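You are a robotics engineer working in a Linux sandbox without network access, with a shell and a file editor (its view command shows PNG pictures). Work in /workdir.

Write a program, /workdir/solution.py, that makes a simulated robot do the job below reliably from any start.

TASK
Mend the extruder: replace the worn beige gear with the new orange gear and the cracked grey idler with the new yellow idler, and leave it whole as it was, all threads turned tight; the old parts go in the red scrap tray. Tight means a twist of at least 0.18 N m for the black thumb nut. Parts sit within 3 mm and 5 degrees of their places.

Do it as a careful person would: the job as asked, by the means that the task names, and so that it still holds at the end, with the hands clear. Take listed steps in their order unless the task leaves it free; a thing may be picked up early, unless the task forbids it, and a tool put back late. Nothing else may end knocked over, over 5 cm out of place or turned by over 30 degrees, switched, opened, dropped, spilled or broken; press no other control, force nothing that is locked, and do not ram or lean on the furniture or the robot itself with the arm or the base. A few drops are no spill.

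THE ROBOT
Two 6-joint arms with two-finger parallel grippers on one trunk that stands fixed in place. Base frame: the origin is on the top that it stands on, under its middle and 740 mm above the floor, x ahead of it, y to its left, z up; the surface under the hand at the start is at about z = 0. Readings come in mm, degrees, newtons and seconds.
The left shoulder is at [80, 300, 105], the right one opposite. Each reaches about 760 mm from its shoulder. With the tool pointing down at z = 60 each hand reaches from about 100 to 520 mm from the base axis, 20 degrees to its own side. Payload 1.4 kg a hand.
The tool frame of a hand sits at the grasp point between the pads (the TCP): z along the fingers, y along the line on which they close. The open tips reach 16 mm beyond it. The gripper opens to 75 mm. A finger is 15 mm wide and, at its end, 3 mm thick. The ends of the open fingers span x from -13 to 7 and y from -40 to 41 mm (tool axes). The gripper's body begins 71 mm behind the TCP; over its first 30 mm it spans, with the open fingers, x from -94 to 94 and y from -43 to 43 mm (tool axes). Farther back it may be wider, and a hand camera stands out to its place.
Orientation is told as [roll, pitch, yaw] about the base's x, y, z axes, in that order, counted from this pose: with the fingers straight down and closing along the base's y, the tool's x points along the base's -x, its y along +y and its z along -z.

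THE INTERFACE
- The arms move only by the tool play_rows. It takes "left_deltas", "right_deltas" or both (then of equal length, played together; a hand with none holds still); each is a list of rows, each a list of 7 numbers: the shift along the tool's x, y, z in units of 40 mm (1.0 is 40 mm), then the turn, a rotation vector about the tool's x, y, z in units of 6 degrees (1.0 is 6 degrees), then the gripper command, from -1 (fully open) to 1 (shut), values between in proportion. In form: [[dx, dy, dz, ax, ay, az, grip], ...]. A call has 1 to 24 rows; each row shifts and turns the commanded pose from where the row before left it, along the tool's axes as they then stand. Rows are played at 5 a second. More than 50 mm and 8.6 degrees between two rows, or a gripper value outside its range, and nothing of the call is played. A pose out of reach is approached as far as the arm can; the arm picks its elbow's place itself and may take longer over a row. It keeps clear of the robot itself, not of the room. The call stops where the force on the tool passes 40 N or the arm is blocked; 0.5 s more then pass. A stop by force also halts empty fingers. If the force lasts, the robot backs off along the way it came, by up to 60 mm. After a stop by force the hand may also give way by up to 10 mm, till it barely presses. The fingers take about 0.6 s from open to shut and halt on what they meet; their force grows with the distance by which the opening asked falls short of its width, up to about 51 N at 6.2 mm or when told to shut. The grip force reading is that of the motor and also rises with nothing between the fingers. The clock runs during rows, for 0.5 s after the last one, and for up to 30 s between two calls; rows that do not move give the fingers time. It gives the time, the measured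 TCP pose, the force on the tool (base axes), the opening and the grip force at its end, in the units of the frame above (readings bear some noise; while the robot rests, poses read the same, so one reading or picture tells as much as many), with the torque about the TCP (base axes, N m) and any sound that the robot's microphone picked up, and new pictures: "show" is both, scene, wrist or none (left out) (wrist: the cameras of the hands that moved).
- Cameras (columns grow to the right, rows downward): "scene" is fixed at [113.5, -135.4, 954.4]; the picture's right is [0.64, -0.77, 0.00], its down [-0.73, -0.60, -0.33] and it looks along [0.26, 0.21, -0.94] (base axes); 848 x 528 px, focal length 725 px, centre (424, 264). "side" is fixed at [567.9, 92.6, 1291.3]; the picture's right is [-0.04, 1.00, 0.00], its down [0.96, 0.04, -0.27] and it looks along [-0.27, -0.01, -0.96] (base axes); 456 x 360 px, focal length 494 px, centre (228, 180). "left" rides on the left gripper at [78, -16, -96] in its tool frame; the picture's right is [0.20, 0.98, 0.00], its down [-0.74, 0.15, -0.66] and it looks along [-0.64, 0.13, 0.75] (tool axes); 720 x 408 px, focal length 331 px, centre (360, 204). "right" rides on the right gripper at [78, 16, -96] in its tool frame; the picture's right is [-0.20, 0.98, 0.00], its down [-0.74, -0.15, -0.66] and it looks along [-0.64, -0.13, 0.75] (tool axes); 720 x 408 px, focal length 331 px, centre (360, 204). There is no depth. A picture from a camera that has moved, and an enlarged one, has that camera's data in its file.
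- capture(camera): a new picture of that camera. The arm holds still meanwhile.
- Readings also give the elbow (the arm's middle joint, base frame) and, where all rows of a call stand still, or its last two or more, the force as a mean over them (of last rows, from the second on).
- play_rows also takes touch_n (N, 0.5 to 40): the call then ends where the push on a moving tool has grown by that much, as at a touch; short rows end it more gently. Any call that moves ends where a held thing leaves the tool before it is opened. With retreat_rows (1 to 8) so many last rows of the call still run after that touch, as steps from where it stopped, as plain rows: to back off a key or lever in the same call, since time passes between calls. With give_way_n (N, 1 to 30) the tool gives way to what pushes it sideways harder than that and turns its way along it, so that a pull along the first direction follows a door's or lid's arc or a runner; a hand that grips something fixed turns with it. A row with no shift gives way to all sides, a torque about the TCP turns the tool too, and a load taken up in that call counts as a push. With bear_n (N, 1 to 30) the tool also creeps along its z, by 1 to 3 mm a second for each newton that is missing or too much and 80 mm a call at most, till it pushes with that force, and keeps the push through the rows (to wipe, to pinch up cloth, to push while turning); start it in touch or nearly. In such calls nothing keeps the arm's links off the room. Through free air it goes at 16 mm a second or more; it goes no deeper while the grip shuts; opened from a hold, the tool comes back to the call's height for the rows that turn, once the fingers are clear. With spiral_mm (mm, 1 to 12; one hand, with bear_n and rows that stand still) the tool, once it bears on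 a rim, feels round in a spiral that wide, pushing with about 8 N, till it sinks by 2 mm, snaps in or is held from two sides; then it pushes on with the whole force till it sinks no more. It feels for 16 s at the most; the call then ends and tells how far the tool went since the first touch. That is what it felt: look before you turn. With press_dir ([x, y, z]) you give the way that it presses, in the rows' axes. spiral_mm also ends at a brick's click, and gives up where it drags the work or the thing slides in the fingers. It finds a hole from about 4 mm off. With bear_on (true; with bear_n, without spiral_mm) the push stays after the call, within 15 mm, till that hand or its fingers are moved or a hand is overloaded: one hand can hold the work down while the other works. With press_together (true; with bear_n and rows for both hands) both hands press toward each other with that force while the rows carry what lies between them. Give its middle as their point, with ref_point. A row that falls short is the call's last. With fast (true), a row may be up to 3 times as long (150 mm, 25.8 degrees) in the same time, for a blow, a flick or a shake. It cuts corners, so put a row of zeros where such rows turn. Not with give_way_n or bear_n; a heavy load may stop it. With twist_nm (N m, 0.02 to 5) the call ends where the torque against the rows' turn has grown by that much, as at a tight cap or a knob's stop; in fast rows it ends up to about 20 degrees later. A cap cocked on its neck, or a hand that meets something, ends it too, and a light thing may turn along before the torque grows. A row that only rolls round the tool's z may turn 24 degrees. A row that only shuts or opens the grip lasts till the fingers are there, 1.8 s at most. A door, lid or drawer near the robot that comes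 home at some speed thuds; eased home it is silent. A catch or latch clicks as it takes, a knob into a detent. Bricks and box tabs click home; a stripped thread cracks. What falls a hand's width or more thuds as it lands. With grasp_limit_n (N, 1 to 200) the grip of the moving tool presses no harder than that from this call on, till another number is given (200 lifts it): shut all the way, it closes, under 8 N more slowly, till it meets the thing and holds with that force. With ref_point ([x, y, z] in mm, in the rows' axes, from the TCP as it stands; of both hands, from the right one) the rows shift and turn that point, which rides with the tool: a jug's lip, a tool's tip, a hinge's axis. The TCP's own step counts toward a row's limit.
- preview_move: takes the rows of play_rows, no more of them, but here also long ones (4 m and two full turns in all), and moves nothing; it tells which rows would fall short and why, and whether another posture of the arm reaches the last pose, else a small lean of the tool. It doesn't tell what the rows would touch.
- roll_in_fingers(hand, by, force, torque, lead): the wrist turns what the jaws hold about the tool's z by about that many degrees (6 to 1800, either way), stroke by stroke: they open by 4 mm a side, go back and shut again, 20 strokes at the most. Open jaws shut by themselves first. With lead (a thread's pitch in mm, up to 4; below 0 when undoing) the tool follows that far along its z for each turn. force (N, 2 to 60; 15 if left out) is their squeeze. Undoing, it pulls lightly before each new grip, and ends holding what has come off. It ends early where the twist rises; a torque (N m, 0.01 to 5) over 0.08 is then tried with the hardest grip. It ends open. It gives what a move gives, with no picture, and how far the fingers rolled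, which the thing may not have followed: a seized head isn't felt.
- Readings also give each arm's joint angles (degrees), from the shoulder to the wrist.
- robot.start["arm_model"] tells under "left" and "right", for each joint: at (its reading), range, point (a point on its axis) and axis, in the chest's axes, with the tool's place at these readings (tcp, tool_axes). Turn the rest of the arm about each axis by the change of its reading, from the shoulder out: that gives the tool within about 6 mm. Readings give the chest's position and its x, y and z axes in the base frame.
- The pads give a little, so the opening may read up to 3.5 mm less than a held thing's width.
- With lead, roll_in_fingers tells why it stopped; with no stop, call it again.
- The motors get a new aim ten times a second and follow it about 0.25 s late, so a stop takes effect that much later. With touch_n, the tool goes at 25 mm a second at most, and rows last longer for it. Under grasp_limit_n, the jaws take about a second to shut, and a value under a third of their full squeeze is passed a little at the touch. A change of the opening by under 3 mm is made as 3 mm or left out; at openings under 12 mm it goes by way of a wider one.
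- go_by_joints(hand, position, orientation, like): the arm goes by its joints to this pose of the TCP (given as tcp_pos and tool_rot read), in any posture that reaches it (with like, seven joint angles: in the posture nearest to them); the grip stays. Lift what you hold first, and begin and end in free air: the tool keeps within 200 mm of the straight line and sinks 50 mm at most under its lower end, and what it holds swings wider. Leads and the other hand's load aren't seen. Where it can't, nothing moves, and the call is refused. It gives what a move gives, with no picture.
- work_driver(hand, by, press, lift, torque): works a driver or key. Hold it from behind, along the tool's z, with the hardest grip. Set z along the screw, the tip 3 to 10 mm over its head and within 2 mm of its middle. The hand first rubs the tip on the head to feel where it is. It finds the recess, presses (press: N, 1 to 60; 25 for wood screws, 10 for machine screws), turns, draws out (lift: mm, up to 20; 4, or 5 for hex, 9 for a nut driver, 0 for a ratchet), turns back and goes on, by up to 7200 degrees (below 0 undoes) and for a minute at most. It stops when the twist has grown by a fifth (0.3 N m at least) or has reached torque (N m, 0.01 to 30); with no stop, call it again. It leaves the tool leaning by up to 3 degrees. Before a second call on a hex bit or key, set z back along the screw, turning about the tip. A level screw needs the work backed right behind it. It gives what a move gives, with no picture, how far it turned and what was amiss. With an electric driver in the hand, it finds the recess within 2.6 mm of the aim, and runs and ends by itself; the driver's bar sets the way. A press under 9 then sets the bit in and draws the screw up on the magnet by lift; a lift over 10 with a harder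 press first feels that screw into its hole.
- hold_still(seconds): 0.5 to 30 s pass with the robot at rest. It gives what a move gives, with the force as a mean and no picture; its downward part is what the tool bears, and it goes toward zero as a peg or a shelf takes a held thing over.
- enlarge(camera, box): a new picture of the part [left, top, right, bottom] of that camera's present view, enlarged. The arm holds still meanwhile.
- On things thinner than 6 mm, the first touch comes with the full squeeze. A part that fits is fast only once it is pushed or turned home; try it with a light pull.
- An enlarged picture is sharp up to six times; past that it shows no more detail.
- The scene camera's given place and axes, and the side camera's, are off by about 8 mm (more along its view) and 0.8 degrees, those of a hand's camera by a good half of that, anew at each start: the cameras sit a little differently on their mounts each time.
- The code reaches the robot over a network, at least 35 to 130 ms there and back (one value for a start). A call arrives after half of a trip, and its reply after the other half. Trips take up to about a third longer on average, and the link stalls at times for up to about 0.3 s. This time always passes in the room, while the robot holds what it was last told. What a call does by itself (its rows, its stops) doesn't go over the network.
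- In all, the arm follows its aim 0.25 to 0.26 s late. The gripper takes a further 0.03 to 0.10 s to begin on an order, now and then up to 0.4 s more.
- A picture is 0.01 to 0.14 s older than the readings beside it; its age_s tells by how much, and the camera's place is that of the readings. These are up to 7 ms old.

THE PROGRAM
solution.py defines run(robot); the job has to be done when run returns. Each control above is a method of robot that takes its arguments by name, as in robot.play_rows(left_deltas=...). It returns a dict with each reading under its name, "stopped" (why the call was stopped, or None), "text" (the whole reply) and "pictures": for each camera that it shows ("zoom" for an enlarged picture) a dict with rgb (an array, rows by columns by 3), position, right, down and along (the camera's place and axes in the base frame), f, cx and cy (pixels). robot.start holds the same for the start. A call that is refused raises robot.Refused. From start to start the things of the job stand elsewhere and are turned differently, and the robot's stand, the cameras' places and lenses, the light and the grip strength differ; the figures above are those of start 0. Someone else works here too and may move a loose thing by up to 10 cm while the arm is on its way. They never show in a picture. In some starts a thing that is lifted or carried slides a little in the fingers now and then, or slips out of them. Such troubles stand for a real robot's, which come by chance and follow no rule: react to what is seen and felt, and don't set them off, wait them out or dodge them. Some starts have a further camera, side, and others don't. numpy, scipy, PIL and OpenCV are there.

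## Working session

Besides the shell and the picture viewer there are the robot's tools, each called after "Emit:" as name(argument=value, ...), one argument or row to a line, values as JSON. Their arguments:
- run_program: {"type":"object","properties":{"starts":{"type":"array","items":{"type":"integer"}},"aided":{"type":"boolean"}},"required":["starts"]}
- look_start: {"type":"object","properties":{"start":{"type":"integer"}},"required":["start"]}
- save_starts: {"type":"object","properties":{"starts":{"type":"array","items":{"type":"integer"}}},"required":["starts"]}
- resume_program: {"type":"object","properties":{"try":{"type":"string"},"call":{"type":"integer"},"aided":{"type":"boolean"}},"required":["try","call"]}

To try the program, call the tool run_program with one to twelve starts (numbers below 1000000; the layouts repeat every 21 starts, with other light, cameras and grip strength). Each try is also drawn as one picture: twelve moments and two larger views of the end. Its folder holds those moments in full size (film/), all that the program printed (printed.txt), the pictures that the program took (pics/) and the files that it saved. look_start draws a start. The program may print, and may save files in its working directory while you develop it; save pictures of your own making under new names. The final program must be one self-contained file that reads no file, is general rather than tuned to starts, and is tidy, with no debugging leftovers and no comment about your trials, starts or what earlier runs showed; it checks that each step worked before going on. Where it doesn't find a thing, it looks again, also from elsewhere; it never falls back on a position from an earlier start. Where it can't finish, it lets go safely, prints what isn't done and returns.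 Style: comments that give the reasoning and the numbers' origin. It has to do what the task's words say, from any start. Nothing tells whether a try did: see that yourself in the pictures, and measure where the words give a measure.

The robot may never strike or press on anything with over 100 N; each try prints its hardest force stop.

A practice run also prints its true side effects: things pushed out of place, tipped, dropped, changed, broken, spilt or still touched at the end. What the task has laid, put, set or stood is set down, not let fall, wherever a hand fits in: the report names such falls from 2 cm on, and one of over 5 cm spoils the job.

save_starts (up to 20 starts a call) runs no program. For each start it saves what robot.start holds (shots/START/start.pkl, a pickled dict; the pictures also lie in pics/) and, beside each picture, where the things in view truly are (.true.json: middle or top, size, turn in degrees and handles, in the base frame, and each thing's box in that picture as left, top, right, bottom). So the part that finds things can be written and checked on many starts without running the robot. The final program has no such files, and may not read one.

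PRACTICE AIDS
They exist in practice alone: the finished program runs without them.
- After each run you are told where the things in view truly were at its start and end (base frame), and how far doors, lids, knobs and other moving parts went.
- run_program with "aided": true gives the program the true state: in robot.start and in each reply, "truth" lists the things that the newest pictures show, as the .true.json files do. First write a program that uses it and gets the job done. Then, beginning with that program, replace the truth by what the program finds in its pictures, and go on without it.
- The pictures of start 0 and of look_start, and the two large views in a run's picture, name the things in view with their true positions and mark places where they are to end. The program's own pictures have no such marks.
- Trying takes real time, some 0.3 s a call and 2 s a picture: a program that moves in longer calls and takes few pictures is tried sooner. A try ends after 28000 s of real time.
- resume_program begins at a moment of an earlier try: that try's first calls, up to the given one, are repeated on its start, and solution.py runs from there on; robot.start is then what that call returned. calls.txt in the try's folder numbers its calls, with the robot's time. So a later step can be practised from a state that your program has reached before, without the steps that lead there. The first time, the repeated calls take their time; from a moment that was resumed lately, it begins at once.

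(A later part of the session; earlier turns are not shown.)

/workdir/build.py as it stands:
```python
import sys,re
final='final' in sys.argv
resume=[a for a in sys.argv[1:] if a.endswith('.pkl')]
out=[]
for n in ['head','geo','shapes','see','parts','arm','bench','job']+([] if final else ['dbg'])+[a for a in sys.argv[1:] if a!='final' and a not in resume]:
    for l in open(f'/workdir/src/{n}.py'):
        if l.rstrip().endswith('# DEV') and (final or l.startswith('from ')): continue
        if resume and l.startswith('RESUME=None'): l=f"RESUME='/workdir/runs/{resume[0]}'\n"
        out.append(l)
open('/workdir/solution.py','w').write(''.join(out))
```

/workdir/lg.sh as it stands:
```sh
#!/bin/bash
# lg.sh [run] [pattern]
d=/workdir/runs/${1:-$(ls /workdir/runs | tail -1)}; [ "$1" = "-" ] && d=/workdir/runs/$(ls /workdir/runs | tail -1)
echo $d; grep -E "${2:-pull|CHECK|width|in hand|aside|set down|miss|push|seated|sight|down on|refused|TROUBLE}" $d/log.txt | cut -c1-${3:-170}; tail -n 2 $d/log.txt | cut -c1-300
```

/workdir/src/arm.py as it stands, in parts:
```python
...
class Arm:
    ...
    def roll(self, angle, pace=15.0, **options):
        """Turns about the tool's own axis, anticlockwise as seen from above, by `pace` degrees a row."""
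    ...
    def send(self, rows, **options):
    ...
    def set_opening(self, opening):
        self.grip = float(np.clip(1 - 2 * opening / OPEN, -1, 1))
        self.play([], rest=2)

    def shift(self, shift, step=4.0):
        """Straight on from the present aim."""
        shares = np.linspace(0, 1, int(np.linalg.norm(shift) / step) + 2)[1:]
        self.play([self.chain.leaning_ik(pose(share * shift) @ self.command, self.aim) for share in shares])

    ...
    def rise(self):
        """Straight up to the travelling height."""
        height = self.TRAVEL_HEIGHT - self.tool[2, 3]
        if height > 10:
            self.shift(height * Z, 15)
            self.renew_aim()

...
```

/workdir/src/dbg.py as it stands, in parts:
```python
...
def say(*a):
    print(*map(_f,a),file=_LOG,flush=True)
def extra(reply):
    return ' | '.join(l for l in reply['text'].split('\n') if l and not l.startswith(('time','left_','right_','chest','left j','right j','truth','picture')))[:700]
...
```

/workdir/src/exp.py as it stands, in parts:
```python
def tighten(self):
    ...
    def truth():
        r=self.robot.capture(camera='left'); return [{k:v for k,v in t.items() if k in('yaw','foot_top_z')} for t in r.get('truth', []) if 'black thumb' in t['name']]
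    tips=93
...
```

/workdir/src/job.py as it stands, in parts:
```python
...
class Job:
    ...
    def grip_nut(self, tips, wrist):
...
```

```bash
cd /workdir; ./lg.sh - "grip|screw|TRUTH|wind|CHECK|refused" 200 | sed "s/'foot_top_z'//"
```

```text
/workdir/runs/019_start0
  grip 1 24.10 50.80 [0.0, -0.04, -0.1]
  wind 0 -0.72 -1.77 -0.18 24.10  
  wind 1 -0.28 -2.64 -0.30 24.10  
  wind 2 1.25 -2.43 -0.23 24.10  
  wind 3 2.53 -2.46 -0.27 24.10  [{'yaw': -74.0, : [88.0, 101.0]}]
  wind 4 3.96 -2.35 -0.25 24.10  
  wind 5 5.48 -2.14 -0.18 24.10  
  wind 6 7.07 -1.87 -0.19 24.10  
  wind 7 8.52 -1.73 -0.19 24.10  [{'yaw': -67.0, : [88.0, 101.0]}]
  wind 8 9.95 -1.62 -0.12 24.10  
  wind 9 11.51 -1.38 -0.13 24.10  
  wind 10 12.70 -1.50 -0.08 24.10  
  wind 11 14.04 -1.49 -0.08 24.10  [{'yaw': -60.0, : [88.0, 101.0]}]
  wind 12 15.70 -1.15 -0.08 24.10  
  wind 13 16.78 -1.39 -0.13 24.10  
  wind 14 18.08 -1.41 -0.11 24.10  
  wind 15 19.38 -1.43 -0.07 24.10  [{'yaw': -54.0, : [88.0, 101.0]}]
  wind 16 20.62 -1.52 -0.10 24.10  
  wind 17 22.02 -1.45 -0.11 24.10  
  wind 18 23.53 -1.27 -0.08 24.10  
  wind 19 24.62 -1.51 -0.11 24.10  [{'yaw': -48.0, : [88.0, 101.0]}]
  wind 20 25.91 -1.55 -0.07 24.10  
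  wind 21 27.59 -1.20 -0.09 24.10  
  wind 22 28.73 -1.40 -0.12 24.10  
  wind 23 30.11 -1.35 -0.10 24.10  [{'yaw': -42.0, : [88.0, 101.0]}]
  wind 24 31.36 -1.45 -0.11 24.10  
  wind 25 32.69 -1.46 -0.11 24.10  
  TRUTH [{'yaw': -39.0, : [88.0, 101.0]}]
  grip -1 24.50 51.20 [0.03, 0.04, -0.05]
  wind 0 -0.93 0.66 0.05 24.50  
  wind 1 -2.08 0.82 0.10 24.50  
  wind 2 -3.41 0.80 0.07 24.50  
  wind 3 -4.78 0.75 0.09 24.50  [{'yaw': -43.0, : [88.0, 101.0]}]
  wind 4 -6.07 0.77 0.09 24.50  
  wind 5 -7.36 0.80 0.11 24.50  
  wind 6 -8.79 0.69 0.08 24.50  
  wind 7 -10.10 0.69 0.06 24.50  [{'yaw': -49.0, : [88.0, 101.0]}]
  wind 8 -11.33 0.78 0.11 24.50  
  wind 9 -12.73 0.70 0.09 24.50  
  wind 10 -14.06 0.69 0.09 24.50  
  wind 11 -15.24 0.83 0.09 24.50  [{'yaw': -55.0, : [88.0, 101.0]}]
  wind 12 -16.76 0.63 0.06 24.50  
  wind 13 -18.02 0.69 0.08 24.50  
  wind 14 -19.39 0.65 0.07 24.50  
  wind 15 -20.76 0.60 0.08 24.50  [{'yaw': -61.0, : [88.0, 101.0]}]
  wind 16 -21.94 0.75 0.08 24.50  
  wind 17 -23.22 0.79 0.06 24.50  
  wind 18 -24.39 0.95 0.12 24.50  
  wind 19 -25.76 0.92 0.16 24.50  [{'yaw': -66.0, : [88.0, 101.0]}]
  wind 20 -26.91 1.09 0.11 24.50  
  wind 21 -28.16 1.18 0.15 24.50  
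  wind 22 -29.15 1.53 0.25 24.50  
  wind 23 -30.49 1.53 0.25 24.50  [{'yaw': -72.0, : [88.0, 101.0]}]
  wind 24 -31.60 1.76 0.25 24.50  
  wind 25 -32.67 2.03 0.25 24.50  
  TRUTH [{'yaw': -74.0, : [88.0, 101.0]}]
  grip 1 23.80 51.20 [0.08, 0.03, -0.09]
  wind 0 -0.66 -1.72 -0.20 23.80  
  wind 1 0.06 -2.32 -0.26 23.80  
  wind 2 1.42 -2.27 -0.22 23.80  
  wind 3 2.97 -2.03 -0.20 23.80  [{'yaw': -70.0, : [88.0, 101.0]}]
  wind 4 4.53 -1.79 -0.14 23.50  
  wind 5 5.97 -1.66 -0.13 23.50  
  wind 6 7.48 -1.46 -0.09 23.50  
  wind 7 8.84 -1.42 -0.10 23.50  [{'yaw': -63.0, : [88.0, 101.0]}]
  wind 8 10.13 -1.46 -0.10 23.50  
  wind 9 11.26 -1.64 -0.10 23.50  
  wind 10 12.77 -1.45 -0.11 23.50  
  wind 11 14.26 -1.28 -0.12 23.50  [{'yaw': -56.0, : [88.0, 101.0]}]
  wind 12 15.66 -1.19 -0.07 23.50  
  wind 13 16.87 -1.31 -0.09 23.50  
  wind 14 18.38 -1.13 -0.11 23.50  
  wind 15 19.44 -1.38 -0.12 23.10  [{'yaw': -48.0, : [88.0, 101.0]}]
  wind 16 20.88 -1.27 -0.06 23.10  
  wind 17 22.32 -1.16 -0.07 23.10  
  wind 18 23.61 -1.20 -0.09 23.10  
  wind 19 25.05 -1.09 -0.06 23.10  [{'yaw': -41.0, : [88.0, 101.0]}]
  wind 20 26.36 -1.11 -0.12 23.10  
  wind 21 27.76 -1.04 -0.08 23.10  
  wind 22 28.98 -1.16 -0.08 23.10  
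  wind 23 30.11 -1.36 -0.08 23.10  [{'yaw': -35.0, : [88.0, 101.0]}]
  wind 24 31.87 -0.95 -0.09 23.10  
  wind 25 33.02 -1.13 -0.09 23.10  
  TRUTH [{'yaw': -32.0, : [88.0, 101.0]}]
  grip -1 24.10 51.30 [0.01, -0.02, 0.01]
  wind 0 -1.06 0.51 0.09 24.10  
  wind 1 -2.29 0.60 0.08 24.10  
  wind 2 -3.53 0.68 0.09 24.10  
  wind 3 -4.76 0.76 0.09 24.10  [{'yaw': -36.0, : [88.0, 101.0]}]
  wind 4 -6.00 0.84 0.06 24.10  
  wind 5 -7.28 0.87 0.10 24.10  
  wind 6 -8.74 0.73 0.07 24.10  
  wind 7 -10.08 0.71 0.11 24.10  [{'yaw': -42.0, : [88.0, 101.0]}]
  wind 8 -11.50 0.61 0.08 24.10  
  wind 9 -12.71 0.71 0.09 24.10  
  wind 10 -13.97 0.77 0.08 24.10  
  wind 11 -15.39 0.67 0.07 24.10  [{'yaw': -48.0, : [88.0, 101.0]}]
  wind 12 -16.68 0.70 0.13 24.10  
  wind 13 -17.90 0.80 0.07 24.10  
  wind 14 -19.17 0.85 0.05 24.10  
  wind 15 -20.49 0.87 0.05 23.80  [{'yaw': -53.0, : [88.0, 101.0]}]
  wind 16 -21.91 0.77 0.10 23.80  
  wind 17 -23.13 0.88 0.08 23.80  
  wind 18 -24.56 0.78 0.08 23.80  
  wind 19 -25.93 0.73 0.08 23.80  [{'yaw': -59.0, : [88.0, 101.0]}]
  wind 20 -27.17 0.83 0.13 23.80  
  wind 21 -28.38 0.95 0.14 23.80  
  wind 22 -29.99 0.68 0.09 23.80  
  wind 23 -31.16 0.85 0.09 23.80  [{'yaw': -64.0, : [88.0, 101.0]}]
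  wind 24 -32.50 0.85 0.07 23.50  
  wind 25 -34.06 0.63 0.09 23.50  
  TRUTH [{'yaw': -63.0, : [88.0, 101.0]}]
  play 4 [-0.21 -0.64  1.12 -0.57  0.1   0.57] [-3.2, 5.7, -4.0] 0.04 44.20 None 
  resync [-0.23 -0.63  0.83 -0.29  0.1   0.55] None 
```

```bash
cd /workdir && cat > src/exp.py <<'EOF'
def tighten(self):
    arm, bench = self.arm, self.bench
    def truth():
        r=self.robot.capture(camera='left'); return [t['yaw'] for t in r.get('truth', []) if 'black thumb' in t['name']]
    tips=93
    arm.send([[0]*6+[arm.grip]],grasp_limit_n=200)
    arm.roll(-arm.aim[5],22)
    for w in (0,40):
        arm.roll(w+1-arm.aim[5],22)
        self.grip_nut(tips, w)
        say('  grip',arm.opening,arm.reply['left_grasp_force'],arm.reply['left_ft_torque'])
        for j in range(20):
            arm.roll(-3,1.5)
            say('  wind',j,arm.q[5],arm.q[5]-arm.aim[5],arm.reply['left_ft_torque'][2],arm.opening,extra(arm.reply), truth() if j%2 else '')
            if abs(arm.reply['left_ft_torque'][2])>1.4: break
        arm.set_opening(44); say('  TRUTH',truth()); arm.shift(11*Z)
    arm.rise()
Job.mend=tighten
EOF
python3 build.py 018_start0/ck507.pkl exp
```

```text
(no output)
```

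Emit:
resume_program(
  try="018_start0",
  call=507,
  aided=true,
)

```text
start 0: the program ran to its end; ended at 904 s after 78 calls; force stops 0; side effects: none; picture: runs/020_start0/film.png
truly, at the start (base frame, mm): orange gear middle [329.0, 250.0, 24.0], turned 66.0 degrees; yellow idler middle [376.0, 65.0, 6.0], turned 178.0 degrees; extruder cover middle [280.0, 70.0, 84.0], turned -90.0 degrees; black thumb nut middle [280.0, 80.0, 94.0], turned -90.0 degrees; worn beige gear middle [280.0, 80.0, 67.0], turned -90.0 degrees; cracked grey idler middle [280.0, 105.0, 73.0], turned -90.0 degrees; red scrap tray top [295.0, -78.0, 4.0], turned -90.0 degrees; stepper driver middle [340.0, -228.0, 18.0], turned -90.0 degrees; fan bridge middle [425.0, -380.0, 23.0], turned -90.0 degrees; bridge rest middle [425.0, -380.0, 6.0], turned -90.0 degrees; stepper driver middle [290.0, -228.0, 18.0], turned -90.0 degrees; spares board middle [291.0, 244.0, 11.0], turned -95.0 degrees; stepper driver middle [340.0, -176.0, 18.0], turned -90.0 degrees; driver holder middle [290.0, -202.0, 6.0], turned -90.0 degrees; stepper driver middle [290.0, -176.0, 18.0], turned -90.0 degrees; controller leaflet middle [579.0, -380.0, 133.0], turned -90.0 degrees
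truly, at the end (base frame, mm): orange gear middle [280.0, 80.0, 67.0], turned 69.0 degrees; yellow idler middle [280.0, 105.0, 73.0], turned -90.0 degrees; extruder cover middle [280.0, 70.0, 84.0], turned -90.0 degrees; black thumb nut middle [280.0, 80.0, 95.0], turned -118.0 degrees; worn beige gear middle [249.0, -79.0, 16.0], turned -149.0 degrees; cracked grey idler middle [311.0, -73.0, 10.0], turned -89.0 degrees; red scrap tray top [295.0, -78.0, 4.0], turned -90.0 degrees; motor pinion middle [280.0, 45.0, 60.0], turned to 0.0 degrees (shut 0.0, open 360.0); stepper driver middle [340.0, -228.0, 18.0], turned -90.0 degrees; fan bridge middle [425.0, -380.0, 23.0], turned -90.0 degrees; bridge rest middle [425.0, -380.0, 6.0], turned -90.0 degrees; stepper driver middle [290.0, -228.0, 18.0], turned -90.0 degrees; stepper driver middle [340.0, -176.0, 18.0], turned -90.0 degrees; driver holder middle [290.0, -202.0, 6.0], turned -90.0 degrees; stepper driver middle [290.0, -176.0, 18.0], turned -90.0 degrees; controller leaflet middle [579.0, -380.0, 133.0], turned -90.0 degrees
truly, parts that move: motor pinion turns from 0 (shut) to 360 (open) degrees: 0 at the start, 0 to 0 on the way, 0 at the end
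```

```bash
cd /workdir; ./lg.sh - "grip|screw|TRUTH|wind|CHECK|refused" 200 | sed "s/'foot_top_z'//"
```

```text
/workdir/runs/020_start0
  grip 24.10 50.50 [0.12, -0.07, -0.07]
  wind 0 -1.72 1.18 0.17 24.10  
  wind 1 -4.83 0.70 0.11 23.50  [-78.0]
  wind 2 -7.32 0.84 0.04 23.10  
  wind 3 -8.93 1.86 0.30 23.10  [-78.0]
  wind 4 -10.82 2.61 0.40 23.10  
  wind 5 -13.20 2.87 0.38 23.10  [-82.0]
  wind 6 -15.57 3.14 0.45 23.10  
  wind 7 -18.13 3.24 0.51 23.10  [-87.0]
  wind 8 -20.59 3.43 0.55 23.10  
  wind 9 -22.78 3.90 0.62 23.10  [-92.0]
  wind 10 -25.24 4.10 0.65 23.10  
  wind 11 -28.01 4.01 0.67 23.10  [-97.0]
  wind 12 -30.05 4.65 0.70 23.10  
  wind 13 -32.54 4.85 0.75 23.10  [-102.0]
  wind 14 -35.10 4.99 0.84 23.50  
  wind 15 -37.17 5.64 0.89 23.50  [-106.0]
  wind 16 -40.04 5.49 0.91 23.50  
  wind 17 -42.95 5.31 0.85 23.80  [-110.0]
  wind 18 -45.93 5.08 0.81 24.10  
  wind 19 -49.06 4.71 0.74 24.10  [-111.0]
  TRUTH [-111.0]
  grip 23.80 51.10 [-0.41, 0.17, 0.11]
  wind 0 34.37 2.02 0.38 23.80  
  wind 1 33.99 4.31 0.70 23.80  [-112.0]
  wind 2 31.92 4.92 0.81 24.10  
  wind 3 29.08 4.73 0.75 24.10  [-113.0]
  wind 4 26.06 4.37 0.64 24.50  
  wind 5 23.10 4.06 0.64 24.50  [-114.0]
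  wind 6 20.08 3.68 0.55 24.80  
  wind 7 16.96 3.20 0.50 24.80  [-114.0]
  wind 8 13.62 2.50 0.37 24.80  
  wind 9 10.60 2.11 0.33 24.50  [-115.0]
  wind 10 7.57 1.70 0.26 24.10  
  wind 11 4.61 1.38 0.18 24.10  [-115.0]
  wind 12 0.85 0.24 0.05 23.50  
  wind 13 -1.05 0.98 0.13 23.10  [-115.0]
  wind 14 -2.33 2.33 0.34 22.80  
  wind 15 -3.59 3.70 0.56 22.80  [-115.0]
  wind 16 -5.13 4.78 0.74 23.10  
  wind 17 -7.25 5.31 0.89 23.10  [-116.0]
  wind 18 -10.11 5.08 0.84 23.50  
  wind 19 -12.81 5.03 0.82 23.80  [-117.0]
  TRUTH [-118.0]
  play 4 [-0.31 -1.26  1.26 -0.8  -0.37  0.38] [-3.3, 5.4, -4.1] 0.02 43.90 None 
  resync [-0.28 -1.17  1.21 -0.52 -0.31  0.41] None 
```

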